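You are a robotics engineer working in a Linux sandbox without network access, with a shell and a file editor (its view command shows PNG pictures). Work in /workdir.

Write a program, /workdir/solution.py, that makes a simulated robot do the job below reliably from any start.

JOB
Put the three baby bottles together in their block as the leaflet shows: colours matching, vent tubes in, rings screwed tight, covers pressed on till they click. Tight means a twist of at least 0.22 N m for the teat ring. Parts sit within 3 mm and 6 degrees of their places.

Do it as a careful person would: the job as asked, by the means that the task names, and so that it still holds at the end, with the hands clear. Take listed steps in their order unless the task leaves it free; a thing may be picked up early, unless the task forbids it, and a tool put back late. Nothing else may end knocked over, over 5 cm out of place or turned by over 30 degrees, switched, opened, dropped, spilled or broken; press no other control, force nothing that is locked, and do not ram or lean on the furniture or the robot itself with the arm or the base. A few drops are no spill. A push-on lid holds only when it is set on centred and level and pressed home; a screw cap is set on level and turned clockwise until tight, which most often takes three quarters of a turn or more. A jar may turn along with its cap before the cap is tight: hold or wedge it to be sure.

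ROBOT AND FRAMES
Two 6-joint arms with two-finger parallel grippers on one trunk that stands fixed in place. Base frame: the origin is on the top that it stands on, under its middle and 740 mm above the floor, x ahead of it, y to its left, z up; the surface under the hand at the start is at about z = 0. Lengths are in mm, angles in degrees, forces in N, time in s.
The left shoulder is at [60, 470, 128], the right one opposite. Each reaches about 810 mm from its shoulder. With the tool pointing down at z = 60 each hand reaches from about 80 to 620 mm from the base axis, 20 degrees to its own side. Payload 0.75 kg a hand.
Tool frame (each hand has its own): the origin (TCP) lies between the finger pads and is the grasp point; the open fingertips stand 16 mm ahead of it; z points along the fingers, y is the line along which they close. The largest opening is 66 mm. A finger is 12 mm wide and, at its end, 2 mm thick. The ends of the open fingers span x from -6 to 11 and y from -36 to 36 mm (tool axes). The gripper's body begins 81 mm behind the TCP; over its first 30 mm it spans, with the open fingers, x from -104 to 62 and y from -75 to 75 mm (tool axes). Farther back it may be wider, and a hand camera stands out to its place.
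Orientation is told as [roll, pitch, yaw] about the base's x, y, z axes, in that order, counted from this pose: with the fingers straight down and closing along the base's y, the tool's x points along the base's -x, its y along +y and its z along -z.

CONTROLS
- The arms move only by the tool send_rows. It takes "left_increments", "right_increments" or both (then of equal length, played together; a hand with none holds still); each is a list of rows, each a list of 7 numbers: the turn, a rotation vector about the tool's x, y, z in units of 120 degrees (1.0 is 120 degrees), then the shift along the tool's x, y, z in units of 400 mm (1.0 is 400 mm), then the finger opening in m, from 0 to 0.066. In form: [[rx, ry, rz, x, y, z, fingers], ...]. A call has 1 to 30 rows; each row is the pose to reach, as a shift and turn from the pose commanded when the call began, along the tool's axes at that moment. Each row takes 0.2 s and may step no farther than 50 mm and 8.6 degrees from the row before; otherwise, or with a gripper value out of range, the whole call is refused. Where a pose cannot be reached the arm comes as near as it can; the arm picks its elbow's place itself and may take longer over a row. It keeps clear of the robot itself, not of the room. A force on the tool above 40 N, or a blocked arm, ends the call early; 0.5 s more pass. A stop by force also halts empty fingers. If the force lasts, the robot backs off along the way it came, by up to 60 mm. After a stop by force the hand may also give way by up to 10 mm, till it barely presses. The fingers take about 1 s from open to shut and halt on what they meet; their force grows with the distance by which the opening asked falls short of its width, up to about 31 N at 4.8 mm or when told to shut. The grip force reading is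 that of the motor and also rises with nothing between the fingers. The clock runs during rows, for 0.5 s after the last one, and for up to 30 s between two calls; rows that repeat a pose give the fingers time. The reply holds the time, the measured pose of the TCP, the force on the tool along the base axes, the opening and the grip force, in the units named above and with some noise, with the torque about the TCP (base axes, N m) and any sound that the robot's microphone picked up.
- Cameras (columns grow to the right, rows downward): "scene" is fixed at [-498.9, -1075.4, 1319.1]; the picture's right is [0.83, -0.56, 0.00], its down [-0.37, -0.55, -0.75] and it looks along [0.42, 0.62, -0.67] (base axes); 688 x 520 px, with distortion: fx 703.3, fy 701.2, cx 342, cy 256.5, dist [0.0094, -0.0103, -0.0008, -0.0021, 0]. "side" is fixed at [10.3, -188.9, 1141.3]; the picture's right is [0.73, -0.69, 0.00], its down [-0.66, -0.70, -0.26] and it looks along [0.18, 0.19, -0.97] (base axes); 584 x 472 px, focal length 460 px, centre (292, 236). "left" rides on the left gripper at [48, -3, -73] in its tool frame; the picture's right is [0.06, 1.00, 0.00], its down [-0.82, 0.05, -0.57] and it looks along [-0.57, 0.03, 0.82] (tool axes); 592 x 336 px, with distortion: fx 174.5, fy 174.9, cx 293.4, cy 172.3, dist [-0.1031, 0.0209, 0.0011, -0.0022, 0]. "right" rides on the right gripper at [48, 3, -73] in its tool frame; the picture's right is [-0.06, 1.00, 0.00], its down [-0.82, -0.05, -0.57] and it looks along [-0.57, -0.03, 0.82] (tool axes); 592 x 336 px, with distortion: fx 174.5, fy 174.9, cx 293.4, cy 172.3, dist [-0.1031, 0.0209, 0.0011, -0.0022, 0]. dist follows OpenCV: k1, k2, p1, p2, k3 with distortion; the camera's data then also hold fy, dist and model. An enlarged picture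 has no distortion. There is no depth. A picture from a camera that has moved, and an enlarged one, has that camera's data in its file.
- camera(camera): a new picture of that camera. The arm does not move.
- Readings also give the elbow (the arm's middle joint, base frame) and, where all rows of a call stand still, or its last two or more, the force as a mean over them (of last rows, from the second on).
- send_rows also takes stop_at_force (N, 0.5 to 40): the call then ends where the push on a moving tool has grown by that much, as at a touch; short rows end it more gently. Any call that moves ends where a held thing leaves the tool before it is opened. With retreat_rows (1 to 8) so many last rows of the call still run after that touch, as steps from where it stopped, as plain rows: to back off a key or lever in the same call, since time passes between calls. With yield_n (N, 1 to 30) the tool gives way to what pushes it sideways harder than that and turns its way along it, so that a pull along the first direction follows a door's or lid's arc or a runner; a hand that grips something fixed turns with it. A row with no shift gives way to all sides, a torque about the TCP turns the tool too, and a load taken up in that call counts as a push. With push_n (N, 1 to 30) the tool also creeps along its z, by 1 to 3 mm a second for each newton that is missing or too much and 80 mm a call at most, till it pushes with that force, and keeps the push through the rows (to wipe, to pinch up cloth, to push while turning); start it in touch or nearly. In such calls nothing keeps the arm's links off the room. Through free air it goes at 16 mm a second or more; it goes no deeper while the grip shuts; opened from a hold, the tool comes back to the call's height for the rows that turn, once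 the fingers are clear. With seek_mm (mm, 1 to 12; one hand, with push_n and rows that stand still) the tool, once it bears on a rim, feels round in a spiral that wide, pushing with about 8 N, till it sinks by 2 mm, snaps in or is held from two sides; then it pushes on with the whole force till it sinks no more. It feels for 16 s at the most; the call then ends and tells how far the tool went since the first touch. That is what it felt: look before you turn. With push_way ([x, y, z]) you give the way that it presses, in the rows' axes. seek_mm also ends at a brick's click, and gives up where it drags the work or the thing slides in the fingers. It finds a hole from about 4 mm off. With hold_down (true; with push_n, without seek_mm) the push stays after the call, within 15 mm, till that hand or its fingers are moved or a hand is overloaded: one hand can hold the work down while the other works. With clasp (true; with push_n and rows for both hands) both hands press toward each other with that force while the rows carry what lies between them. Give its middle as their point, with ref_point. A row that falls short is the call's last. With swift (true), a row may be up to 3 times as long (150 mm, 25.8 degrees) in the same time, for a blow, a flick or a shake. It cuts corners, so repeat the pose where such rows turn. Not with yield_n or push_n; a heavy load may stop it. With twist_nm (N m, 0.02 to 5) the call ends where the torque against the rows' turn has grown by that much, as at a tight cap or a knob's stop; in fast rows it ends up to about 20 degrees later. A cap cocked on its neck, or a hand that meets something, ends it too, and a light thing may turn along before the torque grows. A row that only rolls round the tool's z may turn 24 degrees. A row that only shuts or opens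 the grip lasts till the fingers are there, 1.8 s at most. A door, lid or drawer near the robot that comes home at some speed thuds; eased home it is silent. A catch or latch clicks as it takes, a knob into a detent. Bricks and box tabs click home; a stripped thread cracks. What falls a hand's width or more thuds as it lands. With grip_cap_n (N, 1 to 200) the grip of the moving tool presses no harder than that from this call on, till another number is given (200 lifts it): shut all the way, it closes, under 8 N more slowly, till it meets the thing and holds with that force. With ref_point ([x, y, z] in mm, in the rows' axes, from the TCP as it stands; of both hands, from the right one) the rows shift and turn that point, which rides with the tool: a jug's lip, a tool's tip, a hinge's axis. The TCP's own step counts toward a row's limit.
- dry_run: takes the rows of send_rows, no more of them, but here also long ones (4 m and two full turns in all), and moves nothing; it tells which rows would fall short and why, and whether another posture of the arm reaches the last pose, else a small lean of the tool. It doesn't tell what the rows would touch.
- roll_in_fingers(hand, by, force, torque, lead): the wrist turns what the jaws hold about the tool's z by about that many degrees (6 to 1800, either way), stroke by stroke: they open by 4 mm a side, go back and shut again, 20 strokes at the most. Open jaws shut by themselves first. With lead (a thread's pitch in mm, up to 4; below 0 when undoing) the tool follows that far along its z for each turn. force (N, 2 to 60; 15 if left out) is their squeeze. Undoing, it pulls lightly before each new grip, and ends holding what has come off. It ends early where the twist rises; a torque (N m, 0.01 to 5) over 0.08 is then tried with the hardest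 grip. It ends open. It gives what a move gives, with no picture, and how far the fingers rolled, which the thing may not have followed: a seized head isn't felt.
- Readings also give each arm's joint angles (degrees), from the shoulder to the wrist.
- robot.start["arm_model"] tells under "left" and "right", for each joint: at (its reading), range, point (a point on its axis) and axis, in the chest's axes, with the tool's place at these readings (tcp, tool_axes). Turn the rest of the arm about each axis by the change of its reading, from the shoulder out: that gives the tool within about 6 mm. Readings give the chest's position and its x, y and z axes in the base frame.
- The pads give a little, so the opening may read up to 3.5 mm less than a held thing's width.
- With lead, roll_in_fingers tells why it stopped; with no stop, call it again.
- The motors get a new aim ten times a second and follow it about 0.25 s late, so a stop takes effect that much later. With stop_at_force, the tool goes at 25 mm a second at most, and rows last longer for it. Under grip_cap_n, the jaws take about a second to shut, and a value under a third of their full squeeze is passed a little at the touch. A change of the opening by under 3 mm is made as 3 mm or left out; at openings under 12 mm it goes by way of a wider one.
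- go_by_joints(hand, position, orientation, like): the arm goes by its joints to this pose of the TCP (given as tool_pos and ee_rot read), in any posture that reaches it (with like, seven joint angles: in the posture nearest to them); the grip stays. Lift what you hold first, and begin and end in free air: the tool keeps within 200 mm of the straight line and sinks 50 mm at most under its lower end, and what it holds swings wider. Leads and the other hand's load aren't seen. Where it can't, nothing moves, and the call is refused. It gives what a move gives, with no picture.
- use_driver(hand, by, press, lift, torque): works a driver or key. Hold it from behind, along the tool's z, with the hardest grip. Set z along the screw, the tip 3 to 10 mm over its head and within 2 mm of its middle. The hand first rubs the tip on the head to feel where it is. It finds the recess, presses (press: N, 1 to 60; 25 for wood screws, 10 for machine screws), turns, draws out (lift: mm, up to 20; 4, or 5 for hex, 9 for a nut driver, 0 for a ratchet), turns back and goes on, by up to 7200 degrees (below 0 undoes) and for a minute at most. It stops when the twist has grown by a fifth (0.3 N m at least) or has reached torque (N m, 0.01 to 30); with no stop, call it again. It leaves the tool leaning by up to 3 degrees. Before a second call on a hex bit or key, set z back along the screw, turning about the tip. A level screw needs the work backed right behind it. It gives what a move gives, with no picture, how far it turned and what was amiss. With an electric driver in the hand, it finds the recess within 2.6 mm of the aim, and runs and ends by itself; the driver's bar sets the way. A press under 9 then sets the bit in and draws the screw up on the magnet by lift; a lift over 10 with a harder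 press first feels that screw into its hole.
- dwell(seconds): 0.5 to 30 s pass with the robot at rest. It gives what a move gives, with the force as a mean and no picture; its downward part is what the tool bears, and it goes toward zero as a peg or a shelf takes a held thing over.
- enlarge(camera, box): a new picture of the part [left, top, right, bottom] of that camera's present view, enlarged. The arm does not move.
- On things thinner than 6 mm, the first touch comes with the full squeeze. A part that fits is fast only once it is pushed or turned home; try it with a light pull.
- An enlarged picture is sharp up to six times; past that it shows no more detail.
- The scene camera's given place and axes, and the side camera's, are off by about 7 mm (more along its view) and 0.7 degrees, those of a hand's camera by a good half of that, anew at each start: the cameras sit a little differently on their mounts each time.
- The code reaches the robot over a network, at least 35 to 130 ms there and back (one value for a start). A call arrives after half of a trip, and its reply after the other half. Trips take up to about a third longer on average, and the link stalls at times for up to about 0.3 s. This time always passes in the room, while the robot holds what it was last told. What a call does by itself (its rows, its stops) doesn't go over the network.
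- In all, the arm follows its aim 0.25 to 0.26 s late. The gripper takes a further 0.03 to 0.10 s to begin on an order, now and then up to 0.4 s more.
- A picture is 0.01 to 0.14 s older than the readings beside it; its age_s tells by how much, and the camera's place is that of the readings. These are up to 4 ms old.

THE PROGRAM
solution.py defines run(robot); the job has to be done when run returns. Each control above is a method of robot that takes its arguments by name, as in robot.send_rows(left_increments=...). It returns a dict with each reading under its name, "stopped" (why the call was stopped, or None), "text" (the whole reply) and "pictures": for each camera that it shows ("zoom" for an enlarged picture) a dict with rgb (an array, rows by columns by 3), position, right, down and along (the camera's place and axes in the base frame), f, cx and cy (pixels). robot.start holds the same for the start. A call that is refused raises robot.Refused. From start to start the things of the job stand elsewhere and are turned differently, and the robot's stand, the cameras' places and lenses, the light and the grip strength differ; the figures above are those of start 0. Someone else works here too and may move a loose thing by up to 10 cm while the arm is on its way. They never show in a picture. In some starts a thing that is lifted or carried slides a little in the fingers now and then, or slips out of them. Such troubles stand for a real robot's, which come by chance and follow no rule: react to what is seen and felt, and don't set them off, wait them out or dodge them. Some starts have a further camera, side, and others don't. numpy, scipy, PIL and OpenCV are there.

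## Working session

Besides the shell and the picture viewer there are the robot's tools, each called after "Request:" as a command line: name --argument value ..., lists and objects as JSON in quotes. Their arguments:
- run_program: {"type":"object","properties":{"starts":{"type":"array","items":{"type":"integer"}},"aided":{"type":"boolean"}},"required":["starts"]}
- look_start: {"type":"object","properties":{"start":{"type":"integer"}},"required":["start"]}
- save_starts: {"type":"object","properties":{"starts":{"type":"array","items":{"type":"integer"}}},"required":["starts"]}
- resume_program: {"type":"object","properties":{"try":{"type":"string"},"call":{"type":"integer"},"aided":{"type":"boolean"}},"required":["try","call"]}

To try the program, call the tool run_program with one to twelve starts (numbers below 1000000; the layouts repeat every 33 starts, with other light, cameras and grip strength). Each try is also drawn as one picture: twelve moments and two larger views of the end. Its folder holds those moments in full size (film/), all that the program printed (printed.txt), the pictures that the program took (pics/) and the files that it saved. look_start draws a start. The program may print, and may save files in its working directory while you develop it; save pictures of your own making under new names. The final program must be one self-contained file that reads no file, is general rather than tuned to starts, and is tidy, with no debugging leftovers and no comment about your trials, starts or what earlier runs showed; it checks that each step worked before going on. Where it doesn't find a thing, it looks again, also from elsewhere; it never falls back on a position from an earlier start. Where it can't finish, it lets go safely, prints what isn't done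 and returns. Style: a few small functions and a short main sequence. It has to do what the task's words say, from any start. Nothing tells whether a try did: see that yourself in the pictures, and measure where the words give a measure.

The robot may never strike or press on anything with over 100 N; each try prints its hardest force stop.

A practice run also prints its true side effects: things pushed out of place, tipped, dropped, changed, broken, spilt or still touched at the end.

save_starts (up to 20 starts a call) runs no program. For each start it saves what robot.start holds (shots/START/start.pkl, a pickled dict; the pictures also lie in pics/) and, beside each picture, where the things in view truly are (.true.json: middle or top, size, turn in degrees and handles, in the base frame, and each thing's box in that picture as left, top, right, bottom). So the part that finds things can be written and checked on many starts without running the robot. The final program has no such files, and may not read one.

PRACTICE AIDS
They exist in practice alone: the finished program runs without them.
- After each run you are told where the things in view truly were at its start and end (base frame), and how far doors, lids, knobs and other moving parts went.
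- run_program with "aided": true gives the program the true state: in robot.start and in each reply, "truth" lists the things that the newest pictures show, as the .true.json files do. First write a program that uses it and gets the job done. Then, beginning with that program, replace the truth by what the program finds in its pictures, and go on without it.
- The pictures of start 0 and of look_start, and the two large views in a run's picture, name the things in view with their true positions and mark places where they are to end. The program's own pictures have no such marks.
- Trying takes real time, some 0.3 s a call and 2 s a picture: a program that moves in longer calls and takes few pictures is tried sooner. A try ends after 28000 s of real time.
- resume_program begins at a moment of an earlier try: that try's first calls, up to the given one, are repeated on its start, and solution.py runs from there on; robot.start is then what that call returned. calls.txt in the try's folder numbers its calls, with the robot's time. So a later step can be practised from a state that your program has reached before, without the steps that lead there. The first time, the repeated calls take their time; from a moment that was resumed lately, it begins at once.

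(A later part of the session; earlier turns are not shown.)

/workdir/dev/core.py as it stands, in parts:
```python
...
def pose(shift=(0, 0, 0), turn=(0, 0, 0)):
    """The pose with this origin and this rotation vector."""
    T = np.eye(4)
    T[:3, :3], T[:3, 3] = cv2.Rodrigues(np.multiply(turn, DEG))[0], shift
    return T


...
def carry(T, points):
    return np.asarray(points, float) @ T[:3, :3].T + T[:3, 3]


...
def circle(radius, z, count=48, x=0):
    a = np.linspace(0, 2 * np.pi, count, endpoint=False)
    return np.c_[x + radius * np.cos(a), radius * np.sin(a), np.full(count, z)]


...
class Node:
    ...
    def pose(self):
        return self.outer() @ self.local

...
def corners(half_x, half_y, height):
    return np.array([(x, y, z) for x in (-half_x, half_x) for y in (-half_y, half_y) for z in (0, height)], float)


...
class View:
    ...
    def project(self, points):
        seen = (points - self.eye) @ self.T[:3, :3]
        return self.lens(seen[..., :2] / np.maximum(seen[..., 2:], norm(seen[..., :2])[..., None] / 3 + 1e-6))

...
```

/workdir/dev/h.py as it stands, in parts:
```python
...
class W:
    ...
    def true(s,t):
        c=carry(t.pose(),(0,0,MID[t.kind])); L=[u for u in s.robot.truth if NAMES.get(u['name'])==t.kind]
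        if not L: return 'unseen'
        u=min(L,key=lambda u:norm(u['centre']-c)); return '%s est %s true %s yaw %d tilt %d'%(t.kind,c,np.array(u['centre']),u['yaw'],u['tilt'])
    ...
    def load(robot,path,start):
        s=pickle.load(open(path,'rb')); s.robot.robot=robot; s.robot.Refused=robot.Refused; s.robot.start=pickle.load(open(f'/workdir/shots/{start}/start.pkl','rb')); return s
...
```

```bash
cd /workdir; cat src/30_arm.py; cat dev/h.py; cat solution.py
```

```text
# ---------------------------------------------------------------- arms

OPEN = 66
JOINT_SIGNS = dict(left=np.array([-1, 1, 1, -1, 1, -1]), right=np.ones(6))
SAG = np.array([0, -.6, -.65, 0, -1.3, 0])
FRICTION = np.array([.23, .5, .5, .15, .15, .3])
GIVE = np.array([1.33, .216, .23, .73, 1.54, 5.5])
WOBBLE = np.array([.45, .45, .45, .08, .08, .08])


def euler_pose(position, angles):
    roll, pitch, yaw = angles
    return pose(position) @ spin(2, yaw) @ spin(1, pitch) @ spin(0, roll) @ DOWN


class Arm:
    """One arm: its readings, the estimate of where its tool and camera truly are, and its motions."""

    def __init__(self, robot, belief, side):
        self.robot, self.belief, self.side = robot, belief, side
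        self.origin = pose(np.add(robot.start['arm_model'][side]['point'][1], robot.start['chest position']))
        self.shoulder = Node(belief, None, self.origin, [4, 3, 3, .3, .3, 0])
        self.linkage = Linkage(belief, self.shoulder)
        self.tool = Node(belief, self.linkage, np.eye(4), WOBBLE)
        self.q = None
        self.take(robot.start)
        self.mount = inv(self.read) @ camera_pose(robot.start['pictures'][side])
        self.camera = Node(belief, self.tool, self.mount, [3, 3, 4.5, .35, .35, .45])
        self.fingers = Thing(belief, 'fingers', None, self.tool, np.eye(4), [.15, .15, .15, .05, .05, .05])
        self.gains = white_balance(robot.start['pictures'][side]['rgb'])
        self.opening, self.held = OPEN, None
        self.aim = self.q + SAG * gravity_load(self.q)

    def take(self, reply):
        """Takes in the readings of a reply."""
        side = self.side
        self.reply, self.gap, self.force = reply, reply[side + '_finger_gap'], np.array(reply[side + '_wrist_force'])
        q = np.delete(reply[side + '_joint angles'], 2) * JOINT_SIGNS[side]
        if self.q is not None:
            keep = np.exp(-norm(q - self.q) / 40)
            self.belief.forget(self.tool.slot, WOBBLE, keep)
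            self.tool.local = nudged(np.eye(4), keep * step_between(np.eye(4), self.tool.local))
        read = euler_pose(reply[side + '_tool_pos'], reply[side + '_ee_rot'])
        finer = joints_for(inv(self.origin) @ read)
        self.q = finer if np.abs(finer - q).max() < .5 else q
        self.stand_at(read)

    def stand_at(self, read):
        self.read = read
        self.linkage.read(self.q, inv(self.origin) @ read)

    def joints(self, T):
        """The joint readings at which the tool truly has these poses."""
        q = joints_for(inv(self.shoulder.local) @ T @ inv(self.tool.local))
        return q - self.linkage.error(self.linkage.load)

    def send(self, aims, **options):
        """Runs through these commanded joint angles, one row each."""
        for first in range(0, len(aims), 30):
            part = np.array(aims[first:first + 30])
            steps = inv(frames(self.aim)[6]) @ frames(part)[6]
            rows = [[*rotvec(T) / 120, *T[:3, 3] / 400, self.opening / 1000] for T in steps]
            reply = self.robot.send_rows(**{self.side + '_increments': np.array(rows).tolist()}, **options)
            self.aim = part[-1]
            self.take(reply)
            if reply['stopped']:
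                self.aim = self.q + SAG * gravity_load(self.q)
                break
        return reply

    def follow(self, path, stride=40, **options):
        """Moves through these joint readings, aiming past each by the joints' sag and friction."""
        aims, last = [self.aim], self.q
        lag = self.aim - self.q - SAG * gravity_load(self.q)
        for q in path:
            way = np.sign(q - last)
            lag += ramp(np.abs(q - last), .02, .3) * (way * np.clip(way * lag, .7 * FRICTION, 2 * FRICTION + .3) - lag)
            goal, last = q + SAG * gravity_load(q) + lag, q
            swing = frames(np.linspace(aims[-1], goal, 9))[6]
            pace = max(norm(step_between(a, b).reshape(2, 3) / [[stride], [7.5]]).max()
                       for a, b in zip(swing, swing[1:]))
            aims += list(np.linspace(aims[-1], goal, int(8 * pace) + 2)[1:])
        return self.send(aims[1:], **options)

    def straight(self, T, stride=20, **options):
        """Moves the tool along a straight line to this true pose."""
        now = self.tool.pose()
        step = step_between(now, T)
        count = int(max(norm(step[:3]) / (.8 * stride), norm(step[3:]) / 5)) + 1
        line = np.array([nudged(now, step * (i + 1) / count) for i in range(count)])
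        return self.follow(self.joints(line), stride, **options)

    def settle(self, T, within=.6, tries=4):
        """Corrects the tool's pose till it is this near to T."""
        for _ in range(tries):
            off = step_between(self.tool.pose(), T)
            if norm(off[:2]) < within and abs(off[2]) < 1.5 * within and norm(off[3:]) < within:
                break
            self.straight(T)

    def trim(self, point, goal):
        """Brings a point that rides with the tool over the goal, by the two wrist joints that stick least."""
        points, axes = joint_axes(self.q)
        sweep = np.cross(axes, point - self.origin[:3, 3] - points)[3:5, :2].T * DEG
        turn = np.linalg.solve(sweep.T @ sweep + .2 * np.eye(2), sweep.T @ (goal - point)[:2])
        return self.follow([self.q + np.r_[0, 0, 0, turn, 0]])

    def bearing(self, force):
        """How far past its place each joint has to aim for the tool to push with this force."""
        points, axes = joint_axes(self.q)
        return GIVE * (np.cross(frames(self.q)[6][:3, 3] - points, np.divide(force, 1000)) * axes).sum(1)

    def fingers_to(self, opening, **options):
        self.opening = opening
        return self.send([self.aim], **options)
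import sys; sys.path.insert(0,'/workdir/dev')
from core import *
import pickle,time
np.set_printoptions(precision=1,suppress=True,linewidth=200)
NAMES={'bottle block':'block','vented bottle':'bottle','teat ring':'ring','teat cover':'cover','vent tube':'tube'}
MID=dict(block=15,bottle=56,ring=26.5,cover=24.5,tube=42.5)
class Wrap:
    def __init__(s,robot): s.robot=robot; s.start=robot.start; s.n=0; s.truth=robot.start.get('truth',[]); s.Refused=robot.Refused
    def __getattr__(s,name):
        if name.startswith('__'): raise AttributeError
        def f(**k):
            r=getattr(s.robot,name)(**k); s.n+=1; s.last=r
            if r.get('truth'): s.truth=r['truth']
            known=('clock','left','right','chest')
            extra=[l for l in r['text'].split('\n') if not l.startswith(known) and l.strip()]
            if name not in('camera','enlarge') and (extra or r['stopped']): print('  #%d %s: %s'%(s.n,name,' | '.join(extra)[:400]))
            return r
        return f
    def __getstate__(s): return dict(n=s.n,truth=s.truth)
    def __setstate__(s,d): s.__dict__.update(d)
def overlay(view,fits,k=2):
    im=np.clip(view.image[:,:,::-1],0,255)*(.6+.4*view.open[:,:,None]); im=cv2.resize(im.astype(np.uint8),None,fx=k,fy=k,interpolation=cv2.INTER_CUBIC)
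    for f in fits:
        if f.count>=8 and hasattr(f.edges,'weight'):
            for u,w in zip(f.edges.pixels,f.edges.weight): cv2.circle(im,tuple(np.int32(((u+.5)*k-.5)*16)),8*k,(0,255,255) if w>.4 else (0,0,255),-1,cv2.LINE_AA,4)
            cv2.putText(im,'%.2f'%f.share,tuple(np.int32(f.edges.pixels.mean(0)*k)),0,.4,(255,255,0),1)
    return im
class W:
    def __init__(s,robot):
        s.robot=Wrap(robot); s.b=b=Belief(); s.arms={k:Arm(s.robot,b,k) for k in('left','right')}; s.things=[]; nb=nr=0; cols=['purple','orange','green']
        for t in robot.start['truth']:
            if t['name'] not in NAMES or t['tilt']>0: continue
            k=NAMES[t['name']]; c=np.array(t['centre'],float)*[1,1,0]; col=None
            if k=='bottle': col=cols[nb]; nb+=1
            if k=='ring': col=cols[nr]; nr+=1
            s.things.append(Thing(b,k,col,None,pose(c,(0,0,t['yaw'])),[.5,.5,.2,.1,.1,.5]))
    def get(s,kind,col=None,near=None):
        L=[t for t in s.things if t.kind==kind and (col is None or t.colour==col)]
        return L[0] if near is None else min(L,key=lambda t:norm(t.place()[:2]-near))
    def look(s,a,at=None,r=60,tag=''):
        if at is None: pic=s.robot.camera(camera=a.side)['pictures'][a.side]
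        else:
            a.view.update(); u=a.view.project(np.array(at)+np.vstack([np.eye(3),-np.eye(3)])*r); c=u.mean(0); h=min(max(np.ptp(u[:,1])/2,np.ptp(u[:,0])/2*336/592,30),130); w=h*592/336
            c=np.clip(c,[w,h],[592-w,336-h]); pic=s.robot.enlarge(camera=a.side,box=[int(c[0]-w),int(c[1]-h),int(c[0]+w),int(c[1]+h)])['pictures']['zoom']
        a.stand_at(camera_pose(pic)@inv(a.mount)); v=View(pic,a.camera,a.gains); fits=[]; b=s.b; txt=''
        if at is None: a.view=v
        if not a.held:
            a.fingers.gap=a.gap; f=Fit(v,a.fingers,a.fingers.pose(),b.spread(a.fingers,a.camera),[]); fits.append(f)
            if f.share>.5: b.observe(a.fingers,a.camera,f.seen,f.root); v.update()
        v.cover_fingers(a.tool.pose(),a.gap)
        for t in s.things:
            f=Fit(v,t,t.pose(),b.spread(t,a.camera),[(o.kind,o.pose()) for o in s.things if o is not t]); fits.append(f)
            if f.share>.45 and f.met>12 and f.surprise<5: b.observe(t,a.camera,f.seen,f.root); v.update()
            if t is a.held: txt='held %.2f n%d %s'%(f.share,f.count,s.inhand(a))
        if tag: cv2.imwrite('o_%03d_%s.png'%(s.robot.n,tag),overlay(v,fits,1)); print('#%d'%s.robot.n,tag,txt)
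    def inhand(s,a):
        L=a.held.local; return '%s ax %s'%(L[:3,3],L[:2,2]/DEG)
    def true(s,t):
        c=carry(t.pose(),(0,0,MID[t.kind])); L=[u for u in s.robot.truth if NAMES.get(u['name'])==t.kind]
        if not L: return 'unseen'
        u=min(L,key=lambda u:norm(u['centre']-c)); return '%s est %s true %s yaw %d tilt %d'%(t.kind,c,np.array(u['centre']),u['yaw'],u['tilt'])
    def scene(s,*ts):
        s.robot.camera(camera='side')
        print('   ','; '.join(s.true(t) for t in ts))
    def shot(s,p,cam='scene',r=90):
        pic=s.robot.start['pictures'][cam]; n=type('N',(),dict(pose=lambda x:camera_pose(pic)))(); v=View(pic,n,np.float32(1)); u=v.project(np.array([p],float))[0]; h=r*pic['f']/norm(p-v.eye)
        s.robot.enlarge(camera=cam,box=[int(u[0]-h*1.3),int(u[1]-h),int(u[0]+h*1.3),int(u[1]+h)])
    def save(s,name):
        for a in s.arms.values(): a.view.maps={}
        pickle.dump(s,open('ck_%s.pkl'%name,'wb')); print('checkpoint',name,s.robot.n)
    @staticmethod
    def load(robot,path,start):
        s=pickle.load(open(path,'rb')); s.robot.robot=robot; s.robot.Refused=robot.Refused; s.robot.start=pickle.load(open(f'/workdir/shots/{start}/start.pkl','rb')); return s
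def down(a,p,pitch=0,roll=0):
    d=np.array(p)-a.origin[:3,3]; return pose(p)@spin(2,np.arctan2(d[1],d[0])/DEG)@spin(1,-pitch)@spin(2,roll)@DOWN
def go(a,T,**k):
    q=a.joints(T); assert np.isfinite(q).all(),('unreachable',T[:3,3]); return a.follow([q],**k)
def up(T,dz): return pose((0,0,dz))@T
def show(a,tag=''): print('#%d'%a.robot.n,tag,'p',a.tool.place(),'F',a.force,'T',np.array(a.reply[a.side+'_torque'])*10,'gap',a.gap,a.reply[a.side+'_grasp_force'],'t',a.reply['clock'])
def grab(w,a,t,h,roll=0,pitch=0,hover=50,cap=200):
    G=lambda: down(a,t.place()+[0,0,h],pitch,roll)@pose((-2,0,0))
    go(a,up(G(),hover)); w.look(a); w.look(a,carry(t.pose(),(0,0,MID[t.kind])),tag='pre'+t.kind); a.settle(up(G(),hover),1.5,1)
    a.straight(up(G(),4)); a.settle(G(),.8); print('off',step_between(a.tool.pose(),G())); a.fingers_to(0,grip_cap_n=cap); show(a,'shut')
    L=inv(a.tool.pose())@t.pose(); print('before',L[:3,3]); t.attach(a.tool,L,[1.5,1,1,1.5,1.5,0]); a.held=t
def release(w,a,parent=None,sig=(1,1,1,1,1,0),opening=66):
    t=a.held; T=t.pose(); a.fingers_to(opening); t.attach(parent,inv(parent.pose())@T if parent else T,sig); a.held=None
def tool_for(a,T):
    t=a.held; now=t.pose(); want=aligned(now,T[:3,2]); want[:3,3]=T[:3,3]; return want@inv(t.local)
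def raw(a,rows,**k):
    r=a.robot.send_rows(**{a.side+'_increments':[[0,0,t/120,0,0,z/400,a.opening/1000] for t,z in rows]},**k); a.take(r); return r
def yaws(w,*ts):
    w.robot.camera(camera='side'); o=[]
    for t in ts:
        c=carry(t.pose(),(0,0,MID[t.kind])); u=min([u for u in w.robot.truth if NAMES.get(u['name'])==t.kind],key=lambda u:norm(u['centre'][:2]-c[:2])); o.append('%s %s y%d t%d'%(t.kind,np.int32(u['centre']),u['yaw'],u['tilt']))
    print('     ',' '.join(o))
def sh2(a,tag=''): print('#%d'%a.robot.n,tag,'p',a.tool.place(),'F',a.force,'Tz %.2f'%a.reply[a.side+'_torque'][2],'roll %.1f'%a.q[5],'gap',a.gap,'t',a.reply['clock'])
import sys; sys.path.insert(0,'/workdir/dev')
from h import *
def run(robot):
    w=W.load(robot,'/workdir/runs/013_start2/ck_g.pkl',2); L,R=w.arms['left'],w.arms['right']; R.take(robot.start); w.robot.n=210
    blk=w.get('block'); bot=w.get('bottle','orange'); ring=w.get('ring','orange'); cov=w.get('cover',near=(152,-353))
    R.aim=R.q+SAG*gravity_load(R.q); R.fingers_to(66); R.straight(up(R.tool.pose(),80)); w.look(R)
    go(R,down(R,(200,-340,200))); grab(w,R,cov,30,hover=50)
    R.straight(up(R.tool.pose(),170)); w.look(R,tag='cover'); w.scene(cov)
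    top=lambda z: ring.pose()@pose((0,0,z))
    go(R,down(R,top(53+12+30)[:3,3])); w.look(R,tag='above'); R.straight(tool_for(R,top(30))); w.look(R,tag='above2'); R.trim(cov.place(),top(30)[:3,3]); print(cov.place()-top(0)[:3,3]); w.scene(cov,ring); w.save('h')
    for z in(22,17,13):
        R.straight(tool_for(R,top(z)),10); show(R,'z%d'%z); w.scene(cov)
    for F in(8,14,20):
        R.send(np.linspace(R.aim,R.q+SAG*gravity_load(R.q)+R.bearing((0,0,-F)),4)[1:]); show(R,'F%d'%F); w.scene(cov)
    R.send([R.q+SAG*gravity_load(R.q)]); release(w,R,ring); R.straight(up(R.tool.pose(),50)); w.look(R,tag='placed'); print(cov.local[:3,3]); R.fingers_to(0)
    T=aligned(R.tool.pose(),-UP); T[:3,3]=carry(cov.pose(),(0,0,49+16+4))-3*T[:3,0]; R.straight(T); R.trim(R.tool.place(),T[:3,3]); R.straight(up(R.tool.pose(),-5)); show(R,'touch')
    for F in(15,25,33):
        R.send(np.linspace(R.aim,R.q+SAG*gravity_load(R.q)+R.bearing((0,0,-F)),4)[1:]); show(R,'F%d'%F); w.scene(cov)
    R.straight(up(R.tool.pose(),40)); R.fingers_to(66); w.look(R,tag='end'); print(cov.local[:3,3])
    T=down(R,(280,-120,170),0,0); go(R,T); go(L,down(L,(260,250,130),75,180-10)) if 0 else None
    out=[]
    for ro in(0,90):
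        go(R,down(R,(250,-150,200),0,ro-20))
        for cam in('scene','side'):
            w.shot(R.tool.place()+[0,0,70],cam,130); out.append((w.robot.last['pictures']['zoom'],R.tool.pose(),R.q))
    pickle.dump(out,open('grip.pkl','wb'))
```

View /workdir/start0/pics/000_scene.png

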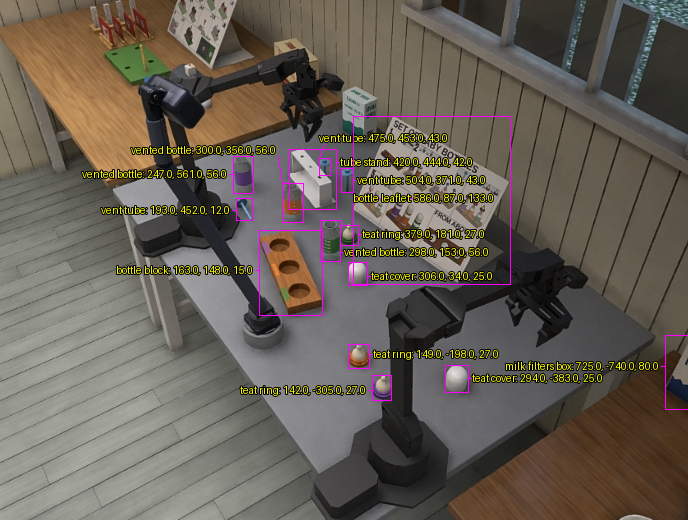

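```bash
cd /workdir; cat dev/off.py dev/mont.py dev/summ.py; ls shots/0 shots/0/* ; ls runs/005_start4 runs/005_start4/pics | head -60; python3 - <<'E'
import json,glob
f=sorted(glob.glob('shots/0/**/*.true.json',recursive=True)); print(f)
print(json.dumps(json.load(open(f[0])))[:3000])
E
```

```text
from h import *
def replay(s,keys=('pic','zoom')):
    st,data,LOG=pickle.load(open(f'/workdir/runs/005_start{s}/data.pkl','rb'))
    w=W(type('R',(),dict(start=st,Refused=Exception))); b=w.b; views=[]
    for n,d in enumerate(data):
        a=w.arms[d['side']]; a.take(d['r']); a.stand_at(camera_pose(d['pic'])@inv(a.mount))
        for key in keys:
            v=View(d[key],a.camera,a.gains); a.fingers.gap=a.gap
            f=Fit(v,a.fingers,a.fingers.pose(),b.spread(a.fingers,a.camera),[])
            if f.share>.5: b.observe(a.fingers,a.camera,f.seen,f.root); v.update()
            v.cover_fingers(a.tool.pose(),a.gap)
            for t in w.things:
                f=Fit(v,t,t.pose(),b.spread(t,a.camera),[(o.kind,o.pose()) for o in w.things if o is not t])
                if f.share>.5 and f.met>15 and f.surprise<5: b.observe(t,a.camera,f.seen,f.root); v.update()
            v.maps={}; v.hsv=None; v.image=np.clip(v.image,0,255).astype(np.uint8); v.open=v.open.astype(np.uint8); v.camera=None; views.append(v)
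    return st,views
if __name__=='__main__':
    pickle.dump({s:replay(s) for s in(4,5,23)},open('/workdir/v/views.pkl','wb'))
import sys,cv2,numpy as np
cols=int(sys.argv[1]); W=int(sys.argv[2]); ims=[]
for f in sys.argv[3:]:
    im=cv2.imread(f); im=cv2.resize(im,(W,int(im.shape[0]*W/im.shape[1])),interpolation=cv2.INTER_AREA); cv2.putText(im,f.split('/')[-1][:-4],(3,12),0,.4,(0,255,0),1); ims.append(im)
rows=[]
for i in range(0,len(ims),cols):
    r=ims[i:i+cols]; h=max(x.shape[0] for x in r); r=[np.pad(x,((0,h-x.shape[0]),(0,0),(0,0))) for x in r]; r+=[r[0]*0]*(cols-len(r)); rows.append(np.hstack(r))
cv2.imwrite('/workdir/v/a.png',np.vstack(rows))
import pickle,json,glob,numpy as np
for s in range(33):
    st=pickle.load(open(f'shots/{s}/start.pkl','rb'))
    th={}
    for f in sorted(glob.glob(f'shots/{s}/pics/*.true.json')):
        for t in json.load(open(f))['things']:
            th[(t['name'],tuple(t.get('centre',t.get('top',[]))))]=t
    print('==',s,list(st['pictures']),st['left_tool_pos'],st['right_tool_pos'],st['chest position'],st['arm_model']['left']['point'][1], st['pictures']['scene']['position'], st['pictures']['scene']['rgb'].shape, st['pictures']['scene']['f'],st['pictures']['left']['rgb'].shape,st['pictures']['left']['f'])
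    names=sorted(set(k[0] for k in th))
    for n in names:
        l=[t for k,t in th.items() if k[0]==n]
        print('   ',n,l[0]['size'],' '.join('(%d,%d,%d y%d%s)'%(*t['centre'],t['yaw'],' T%d'%t['tilt'] if t['tilt'] else '') for t in l))
shots/0/start.pkl

shots/0:
pics
start.pkl

shots/0/pics:
000_left.json
000_left.png
000_left.true.json
000_right.json
000_right.png
000_right.true.json
000_scene.json
000_scene.png
000_scene.true.json
000_side.json
000_side.png
000_side.true.json
runs/005_start4:
calls.txt
data.pkl
film
film.png
pics
printed.txt
solution.py

runs/005_start4/pics:
000_left.json
000_left.png
000_right.json
000_right.png
000_scene.json
000_scene.png
000_side.json
000_side.png
007_left.json
007_left.png
008_zoom.json
008_zoom.png
010_left.json
010_left.png
011_zoom.json
011_zoom.png
013_left.json
013_left.png
014_zoom.json
014_zoom.png
017_left.json
017_left.png
018_zoom.json
018_zoom.png
020_left.json
020_left.png
021_zoom.json
021_zoom.png
024_left.json
024_left.png
025_zoom.json
025_zoom.png
027_left.json
027_left.png
028_zoom.json
028_zoom.png
030_left.json
030_left.png
031_zoom.json
031_zoom.png
034_left.json
034_left.png
035_zoom.json
035_zoom.png
037_left.json
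037_left.png
038_zoom.json
038_zoom.png
041_left.json
041_left.png
['shots/0/pics/000_left.true.json', 'shots/0/pics/000_right.true.json', 'shots/0/pics/000_scene.true.json', 'shots/0/pics/000_side.true.json']
{"time_s": 0.0, "things": [{"name": "bottle block", "centre": [163.0, 148.0, 15.0], "size": [290.0, 90.0, 30.0], "yaw": -105.0, "tilt": 0, "foot_top_z": [0.0, 30.0], "box": [117, -8, 291, 53]}, {"name": "vented bottle", "centre": [247.0, 561.0, 56.0], "size": [54.0, 54.0, 112.0], "yaw": -42.0, "tilt": 0, "foot_top_z": [0.0, 112.0], "box": [401, 34, 471, 77]}, {"name": "vent tube", "centre": [475.0, 453.0, 43.0], "size": [36.0, 36.0, 85.0], "yaw": 106.0, "tilt": 0, "foot_top_z": [0.0, 85.0], "box": [349, 153, 361, 171]}, {"name": "vented bottle", "centre": [300.0, 356.0, 56.0], "size": [54.0, 54.0, 112.0], "yaw": 87.0, "tilt": 0, "foot_top_z": [0.0, 112.0], "box": [305, 62, 343, 98]}, {"name": "vent tube", "centre": [504.0, 371.0, 43.0], "size": [36.0, 36.0, 85.0], "yaw": 109.0, "tilt": 0, "foot_top_z": [0.0, 85.0], "box": [314, 159, 329, 182]}, {"name": "vented bottle", "centre": [298.0, 153.0, 56.0], "size": [54.0, 54.0, 112.0], "yaw": 23.0, "tilt": 0, "foot_top_z": [0.0, 112.0], "box": [185, 61, 234, 99]}, {"name": "vent tube", "centre": [193.0, 452.0, 12.0], "size": [36.0, 36.0, 85.0], "yaw": 3.0, "tilt": 78, "foot_top_z": [-21.0, 45.0], "box": [351, 5, 400, 33]}, {"name": "teat ring", "centre": [142.0, -305.0, 27.0], "size": [50.0, 50.0, 53.0], "yaw": 116.0, "tilt": 0, "foot_top_z": [0.0, 53.0]}, {"name": "teat cover", "centre": [306.0, 34.0, 25.0], "size": [50.0, 50.0, 49.0], "yaw": -129.0, "tilt": 0, "foot_top_z": [0.0, 49.0], "box": [142, 68, 179, 97]}, {"name": "teat ring", "centre": [149.0, -198.0, 27.0], "size": [50.0, 50.0, 53.0], "yaw": 139.0, "tilt": 0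, "foot_top_z": [0.0, 53.0]}, {"name": "teat cover", "centre": [375.0, -170.0, 25.0], "size": [50.0, 50.0, 49.0], "yaw": 53.0, "tilt": 0, "foot_top_z": [0.0, 49.0], "box": [66, 106, 107, 133]}, {"name": "teat ring", "centre": [379.0, 181.0, 27.0], "size": [50.0, 50.0, 53.0], "yaw": 176.0, "tilt": 0, "foot_top_z": [0.0, 53.0], "box": [226, 102, 250, 126]}, {"name": "teat cover", "centre": [294.0, -383.0, 25.0], "size": [50.0, 50.0, 49.0], "yaw": 172.0, "tilt": 0, "foot_top_z": [0.0, 49.0]}, {"name": "tube stand", "centre": [420.0, 444.0, 42.0], "size": [200.0, 70.0, 84.0], "yaw": -96.0, "tilt": 0, "foot_top_z": [0.0, 84.0], "box": [307, 111, 405, 154]}, {"name": "bottle leaflet", "centre": [586.0, 87.0, 133.0], "size": [420.0, 193.0, 265.0], "yaw": -83.0, "tilt": 0, "foot_top_z": [0.0, 265.0], "box": [106, 148, 296, 294]}, {"name": "milk filters box", "centre": [725.0, -740.0, 80.0], "size": [160.0, 60.0, 160.0], "yaw": -83.0, "tilt": 0, "foot_top_z": [0.0, 160.0]}]}
```

```bash
cd /workdir; cat runs/005_start4/solution.py; python3 - <<'E'
import sys; sys.path.insert(0,'dev')
from h import *
V=pickle.load(open('v/views.pkl','rb'))
for s,(st,views) in V.items():
    print(s,len(views))
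    for i,v in enumerate(views[::2]):
        if s==4: print(i*2,v.eye,v.T[:3,2]*100,v.focal,views[2*i+1].focal,v.image.shape)
E
```

```text
import sys; sys.path.insert(0,'/workdir/dev')
from lib0 import *
def run(robot):
    rng=np.random.default_rng(1)
    A={s:Arm(robot,s) for s in('left','right')}
    for a in A.values():
        print(fk(a.side,a.q)[0],a.p,ik(a.side,a.p,a.R),a.q)
        a.go((a.p[0]-20,a.p[1],300),a.R)
        a.go((330,470*np.sign(SH[a.side][1]),300),ori(0))
    data=[]
    for side,a in A.items():
        sg=np.sign(SH[side][1])
        n=0
        while n<24:
            p=np.array([rng.uniform(170,380),sg*rng.uniform(-40,380),rng.uniform(165,260)])
            az=np.degrees(np.arctan2(*(p-SH[side])[1::-1]))
            R=Rz(az)@Ry(rng.uniform(-25,10))@Rx(rng.uniform(-12,12))@Rz(rng.uniform(-70,70))@DOWN
            q=ik(side,p,R)
            if q is None or q[2]<25 or q[4]>120 or np.hypot(*(p-SH[side])[:2])<220: continue
            n+=1
            a.go(p,R,hold=1); 
            r0=a.r
            pic=robot.camera(camera=side)['pictures'][side]
            z=robot.enlarge(camera=side,box=[148,0,444,168])
            data.append(dict(side=side,r=r0,pic=pic,zoom=z['pictures']['zoom'],truth=z['truth']))
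            a.show()
        a.go((330,470*sg,300),ori(0))
    pickle.dump((robot.start,data,LOG),open('data.pkl','wb'))
4 96
0 [249.5 386.9 255.8] [ 36.8 -34.4 -86.4] [174.5 174.9] [300.1 300.1] (336, 592, 3)
2 [283.3 181.8 257.9] [ 66.1 -54.8 -51.2] [174.5 174.9] [300.1 300.1] (336, 592, 3)
4 [213.  340.3 253.1] [ 33.9 -67.5 -65.6] [174.5 174.9] [300.1 300.1] (336, 592, 3)
6 [157.8  95.  300.4] [ 62.7 -20.3 -75.2] [174.5 174.9] [300.1 300.1] (336, 592, 3)
8 [320.6 255.2 288.3] [ 58.9   8.  -80.4] [174.5 174.9] [300.1 300.1] (336, 592, 3)
10 [230.9   9.2 292.9] [ 58.2  -0.4 -81.3] [174.5 174.9] [300.1 300.1] (336, 592, 3)
12 [117.5 220.2 261.5] [ 69.6 -40.7 -59.2] [174.5 174.9] [300.1 300.1] (336, 592, 3)
14 [239.8  98.9 310.2] [ 57.6 -31.9 -75.3] [174.5 174.9] [300.1 300.1] (336, 592, 3)
16 [207.  261.4 319. ] [ 14.7 -47.3 -86.9] [174.5 174.9] [300.1 300.1] (336, 592, 3)
18 [289.2 150.8 272. ] [ 78.7  -6.6 -61.4] [174.5 174.9] [300.1 300.1] (336, 592, 3)
20 [301.3 370.6 287.5] [ 50.5 -56.1 -65.6] [174.5 174.9] [300.1 300.1] (336, 592, 3)
22 [335.2  56.7 293.7] [ 16.5 -79.8 -57.9] [174.5 174.9] [300.1 300.1] (336, 592, 3)
24 [289.8 101.4 242.6] [ 28.3 -83.7 -46.9] [174.5 174.9] [300.1 300.1] (336, 592, 3)
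26 [169.8 267.6 275. ] [ 25.6 -53.8 -80.3] [174.5 174.9] [300.1 300.1] (336, 592, 3)
28 [326.4 283.3 299.9] [ 24.5 -69.1 -68. ] [174.5 174.9] [300.1 300.1] (336, 592, 3)
30 [328.1 102.2 247.1] [ 67.3 -41.4 -61.3] [174.5 174.9] [300.1 300.1] (336, 592, 3)
32 [286.8  64.  263.5] [ 37.2 -63.1 -68.1] [174.5 174.9] [300.1 300.1] (336, 592, 3)
34 [255.9 354.6 293. ] [ 49.6 -57.5 -65.1] [174.5 174.9] [300.1 300.1] (336, 592, 3)
36 [166.9 109.5 247.7] [ 29.1 -69.2 -66. ] [174.5 174.9] [300.1 300.1] (336, 592, 3)
38 [328.  258.3 310.5] [ 48.1  29.1 -82.7] [174.5 174.9] [300.1 300.1] (336, 592, 3)
40 [329.1 231.1 236.1] [ -5.6 -73.8 -67.3] [174.5 174.9] [300.1 300.1] (336, 592, 3)
42 [275.4 330.1 261.4] [  1.1 -58.6 -81. ] [174.5 174.9] [300.1 300.1] (336, 592, 3)
44 [340.7 153.2 270.1] [ 41.2 -17.2 -89.5] [174.5 174.9] [300.1 300.1] (336, 592, 3)
46 [165.4 116.8 259.3] [ 49.6   4.9 -86.7] [174.5 174.9] [300.1 300.1] (336, 592, 3)
48 [ 296.6 -320.2  292.1] [  2.   65.8 -75.3] [174.5 174.9] [300.1 300.1] (336, 592, 3)
50 [ 219.6 -217.8  246.6] [ 39.9  43.7 -80.6] [174.5 174.9] [300.1 300.1] (336, 592, 3)
52 [ 277. -156.  265.] [ 55.2   2.7 -83.4] [174.5 174.9] [300.1 300.1] (336, 592, 3)
54 [ 372.7 -132.1  325.2] [ 11.9  63.1 -76.7] [174.5 174.9] [300.1 300.1] (336, 592, 3)
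56 [ 202.4 -323.1  238.1] [ 51.4  44.5 -73.3] [174.5 174.9] [300.1 300.1] (336, 592, 3)
58 [ 208.8 -133.4  289. ] [ -1.6  71.9 -69.5] [174.5 174.9] [300.1 300.1] (336, 592, 3)
60 [ 295.3 -285.8  290.5] [ 64.1  22.  -73.5] [174.5 174.9] [300.1 300.1] (336, 592, 3)
62 [212.7 -86.8 314.1] [-30.2  40.9 -86.1] [174.5 174.9] [300.1 300.1] (336, 592, 3)
64 [ 151.1 -184.6  258.6] [ 59.8   7.8 -79.8] [174.5 174.9] [300.1 300.1] (336, 592, 3)
66 [226.4 -89.  264.5] [-40.6  45.1 -79.5] [174.5 174.9] [300.1 300.1] (336, 592, 3)
68 [ 347.1 -273.   320.5] [ 26.5 -22.4 -93.8] [174.5 174.9] [300.1 300.1] (336, 592, 3)
70 [ 155.  -149.5  251.4] [ 54.5  31.4 -77.8] [174.5 174.9] [300.1 300.1] (336, 592, 3)
72 [184.6 -15.6 323.2] [ 52.3   8.1 -84.8] [174.5 174.9] [300.1 300.1] (336, 592, 3)
74 [ 194.9 -240.3  243.3] [ 73.2 -13.9 -66.7] [174.5 174.9] [300.1 300.1] (336, 592, 3)
76 [ 171.7 -133.6  292.7] [ 57.  -15.8 -80.7] [174.5 174.9] [300.1 300.1] (336, 592, 3)
78 [ 155.6 -128.3  286.7] [ 53.2  -0.4 -84.7] [174.5 174.9] [300.1 300.1] (336, 592, 3)
80 [ 299.3 -223.1  235.9] [ 72.3  -2.4 -69.1] [174.5 174.9] [300.1 300.1] (336, 592, 3)
82 [ 326.9 -280.3  250.5] [-25.6  59.8 -75.9] [174.5 174.9] [300.1 300.1] (336, 592, 3)
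84 [ 296.3 -314.6  251.2] [ 18.2  65.6 -73.2] [174.5 174.9] [300.1 300.1] (336, 592, 3)
86 [ 252.9 -328.2  274.4] [ 54.2 -34.6 -76.5] [174.5 174.9] [300.1 300.1] (336, 592, 3)
88 [ 212.  -256.   294.1] [ 26.7  58.3 -76.7] [174.5 174.9] [300.1 300.1] (336, 592, 3)
90 [ 323.6 -211.4  301.5] [ 52.9  63.2 -56.7] [174.5 174.9] [300.1 300.1] (336, 592, 3)
92 [ 306.  -112.9  294.5] [  6.2  45.3 -88.9] [174.5 174.9] [300.1 300.1] (336, 592, 3)
94 [152.4 -24.9 260.4] [ 44.   37.1 -81.7] [174.5 174.9] [300.1 300.1] (336, 592, 3)
5 96
23 96
```

```bash
cd /workdir; python3 - <<'E'
import pickle,json,glob,numpy as np
L={}
for s in range(33):
    th={}
    for f in sorted(glob.glob(f'shots/{s}/pics/*.true.json')):
        for t in json.load(open(f))['things']:
            th[(t['name'],tuple(t.get('centre',t.get('top',[]))))]=t
    L[s]=list(th.values())
pickle.dump(L,open('v/layouts.pkl','wb'))
from collections import Counter
for s in L:
    c=Counter(t['name'] for t in L[s]); print(s,[c[k] for k in('bottle block','vented bottle','vent tube','teat ring','teat cover','tube stand','bottle leaflet')],end='; ')
import cv2
ims=[]
for s in range(33):
    im=np.full((330,200,3),255,np.uint8)
    P=lambda x,y:(int((x+50)/4),int((660-y)/4))
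    for t in L[s]:
        x,y,z=t['centre']; n=t['name']
        col={'vented bottle':(0,0,255),'vent tube':(255,128,0),'teat ring':(0,160,0),'teat cover':(128,128,128)}.get(n)
        if col:
            cv2.circle(im,P(x,y),int(t['size'][0]/8),col,-1 if not t['tilt'] else 1)
        else:
            b=cv2.boxPoints(((x,y),tuple(t['size'][:2]),t['yaw'])); cv2.polylines(im,[np.int32([P(*p) for p in b])],True,(0,100,200) if 'block' in n else (0,0,0))
    for y in(470,-470,0): cv2.circle(im,P(60 if y else 0,y),12,(0,0,0),1)
    cv2.putText(im,str(s),(3,12),0,.5,(0,0,0)); im[:,-1]=0; im[-1]=0; ims.append(im)
ims+= [ims[0]*0]*3
cv2.imwrite('v/a.png',np.vstack([np.hstack(ims[i:i+9]) for i in range(0,36,9)]))
E
```

```text
0 [1, 3, 3, 3, 3, 1, 1]; 1 [1, 3, 3, 3, 3, 1, 0]; 2 [1, 3, 3, 3, 3, 1, 1]; 3 [1, 3, 3, 3, 3, 1, 1]; 4 [1, 3, 3, 3, 3, 1, 1]; 5 [1, 3, 3, 3, 3, 1, 1]; 6 [1, 3, 3, 3, 3, 1, 1]; 7 [1, 3, 3, 3, 3, 1, 1]; 8 [1, 3, 3, 3, 3, 1, 1]; 9 [1, 3, 3, 3, 3, 1, 1]; 10 [1, 3, 3, 3, 3, 1, 1]; 11 [1, 3, 3, 3, 3, 1, 1]; 12 [1, 3, 3, 3, 3, 1, 1]; 13 [1, 3, 3, 3, 3, 1, 1]; 14 [1, 3, 3, 3, 3, 1, 1]; 15 [1, 3, 3, 3, 3, 1, 0]; 16 [1, 3, 3, 3, 3, 1, 1]; 17 [1, 3, 3, 3, 3, 1, 1]; 18 [1, 3, 3, 3, 3, 1, 1]; 19 [1, 3, 3, 3, 3, 1, 1]; 20 [1, 3, 3, 3, 3, 1, 1]; 21 [1, 3, 3, 3, 3, 1, 1]; 22 [1, 3, 3, 3, 3, 1, 1]; 23 [1, 3, 3, 3, 3, 1, 1]; 24 [1, 3, 3, 3, 3, 1, 1]; 25 [1, 3, 3, 3, 3, 1, 1]; 26 [1, 3, 3, 3, 3, 1, 0]; 27 [1, 3, 3, 3, 3, 1, 1]; 28 [1, 3, 3, 3, 3, 1, 1]; 29 [1, 3, 3, 3, 3, 1, 1]; 30 [1, 3, 3, 3, 3, 1, 1]; 31 [1, 3, 3, 3, 3, 1, 1]; 32 [1, 3, 3, 3, 3, 1, 1]; 
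```

View /workdir/v/a.png

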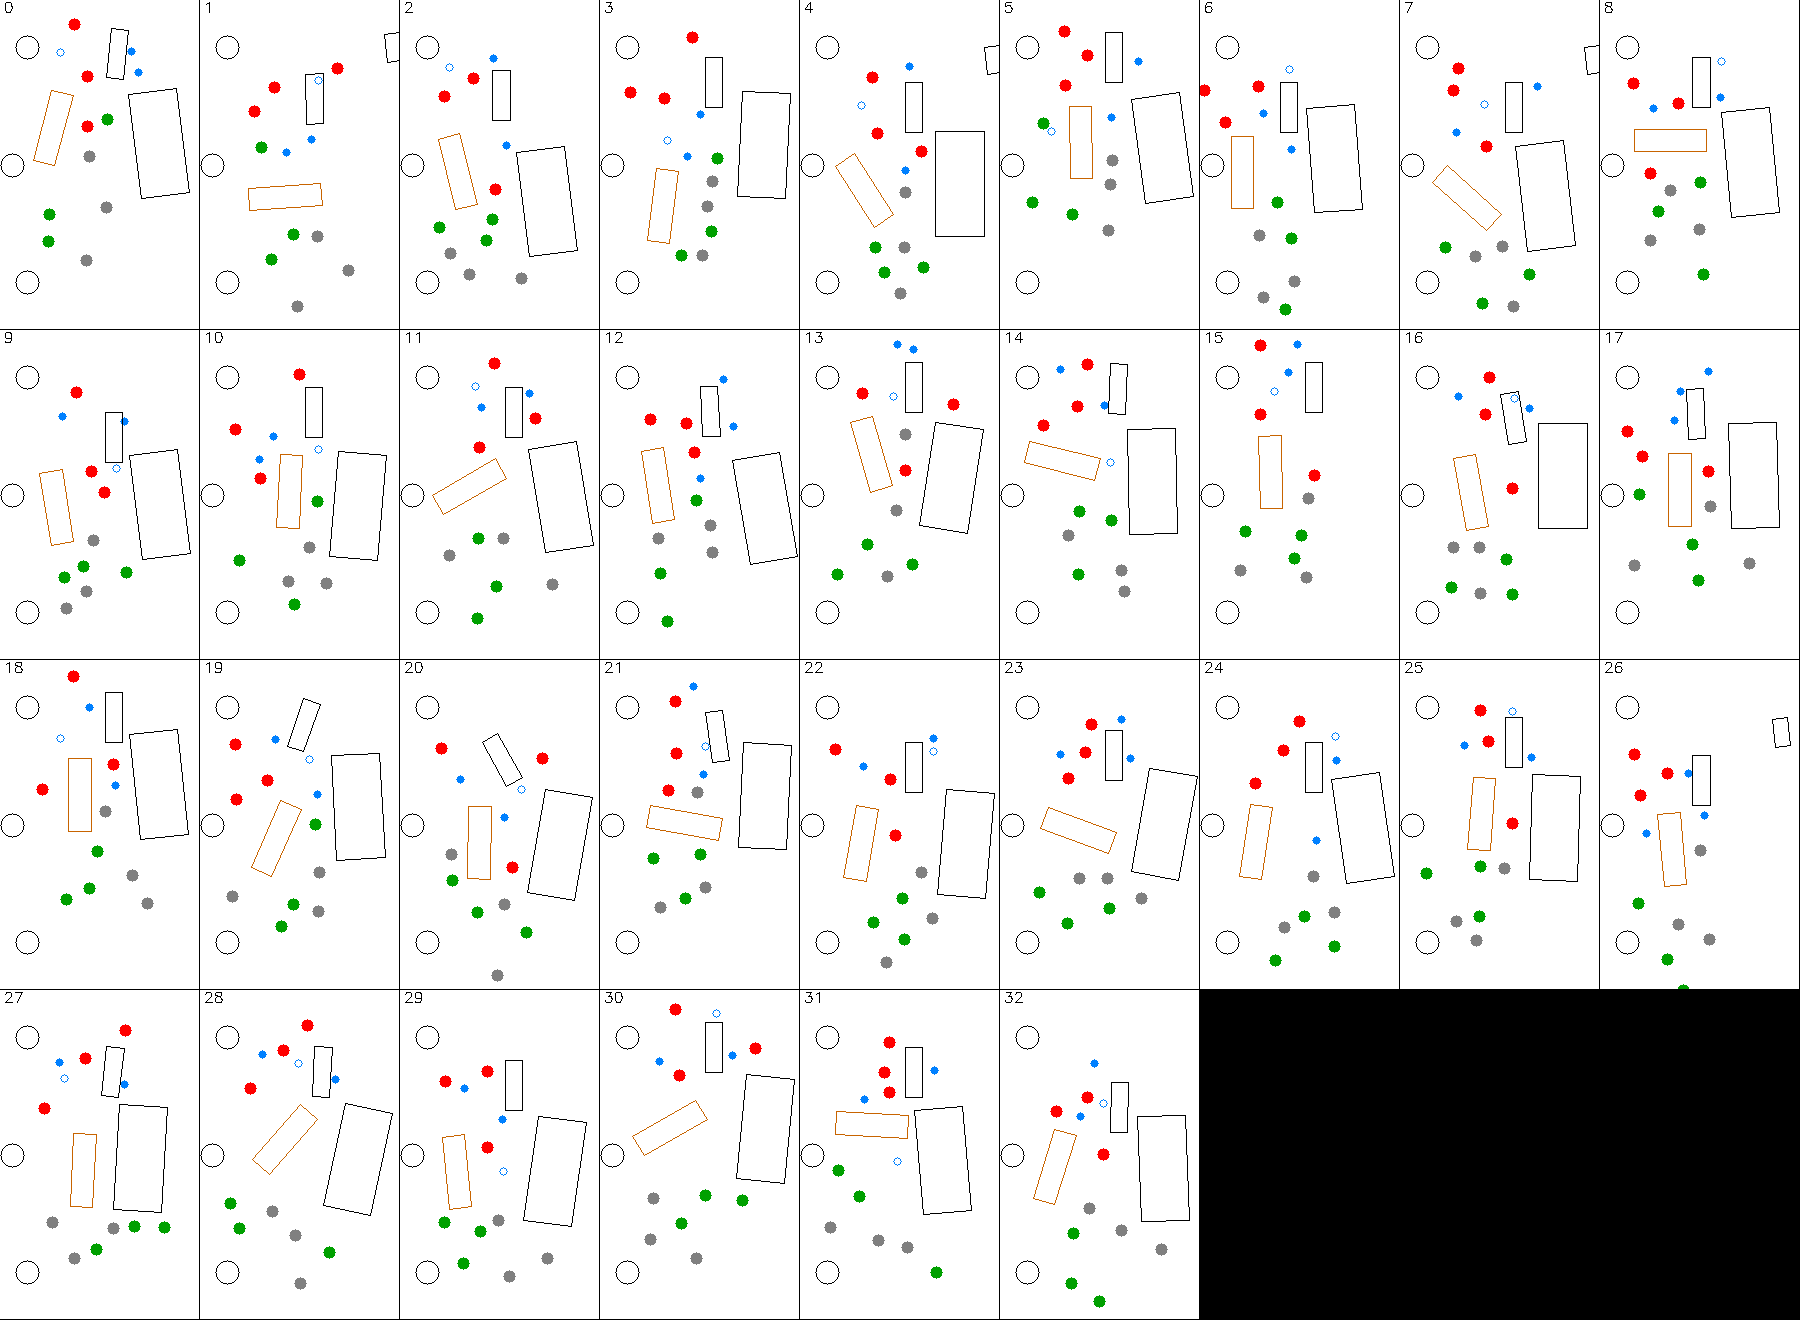

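```bash
cd /workdir; cat > dev/t6.py <<'E'
from h import *
V=pickle.load(open('/workdir/v/views.pkl','rb'))
def draw(v,T,segs,k,im,col=(0,255,255)):
    for a,b in segs:
        u=v.project(carry(T,np.linspace(a,b,12)))
        cv2.polylines(im,[np.int32(((u+.5)*k-.5)*16)],False,col,1,cv2.LINE_AA,4)
def boxsegs(lo,hi):
    c=[(x,y,z) for x in(lo[0],hi[0]) for y in(lo[1],hi[1]) for z in(lo[2],hi[2])]
    return [(c[i],c[j]) for i in range(8) for j in range(i) if bin(i^j).count('1')==1]
out=[]
for s,name in((4,'tube stand'),(23,'tube stand'),(5,'tube stand')):
    st,views=V[s]; t=[t for t in st['truth'] if t['name']==name][0]; T=pose(np.array(t['centre'])*[1,1,0],(0,0,t['yaw']))
    c=[]
    for i,v in enumerate(views):
        u=v.project(carry(T,corners(100,35,84)))
        if i>8 and (u>5).all() and (u<[587,331]).all(): c.append((np.ptp(u,axis=0).prod(),i,u))
    for _,i,u in sorted(c,key=lambda x:-x[0])[:2]:
        v=views[i]; k=3; im=cv2.resize(v.image[:,:,::-1],None,fx=k,fy=k,interpolation=cv2.INTER_CUBIC); raw=im.copy()
        draw(v,T,boxsegs((-100,-35,0),(100,35,5))+boxsegs((-100,-20,79),(100,20,84)),k,im)
        lo=np.maximum(np.int32(u.min(0)*k-20),0); hi=np.int32(u.max(0)*k+20); f='/workdir/v/s%d_%d.png'%(s,i); cv2.imwrite(f,cv2.addWeighted(im,.5,raw,.5,0)[lo[1]:hi[1],lo[0]:hi[0]]); out.append(f)
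print(' '.join(out))
E
cd dev; python3 mont.py 3 520 $(python3 t6.py)
```

```text
(no output)
```

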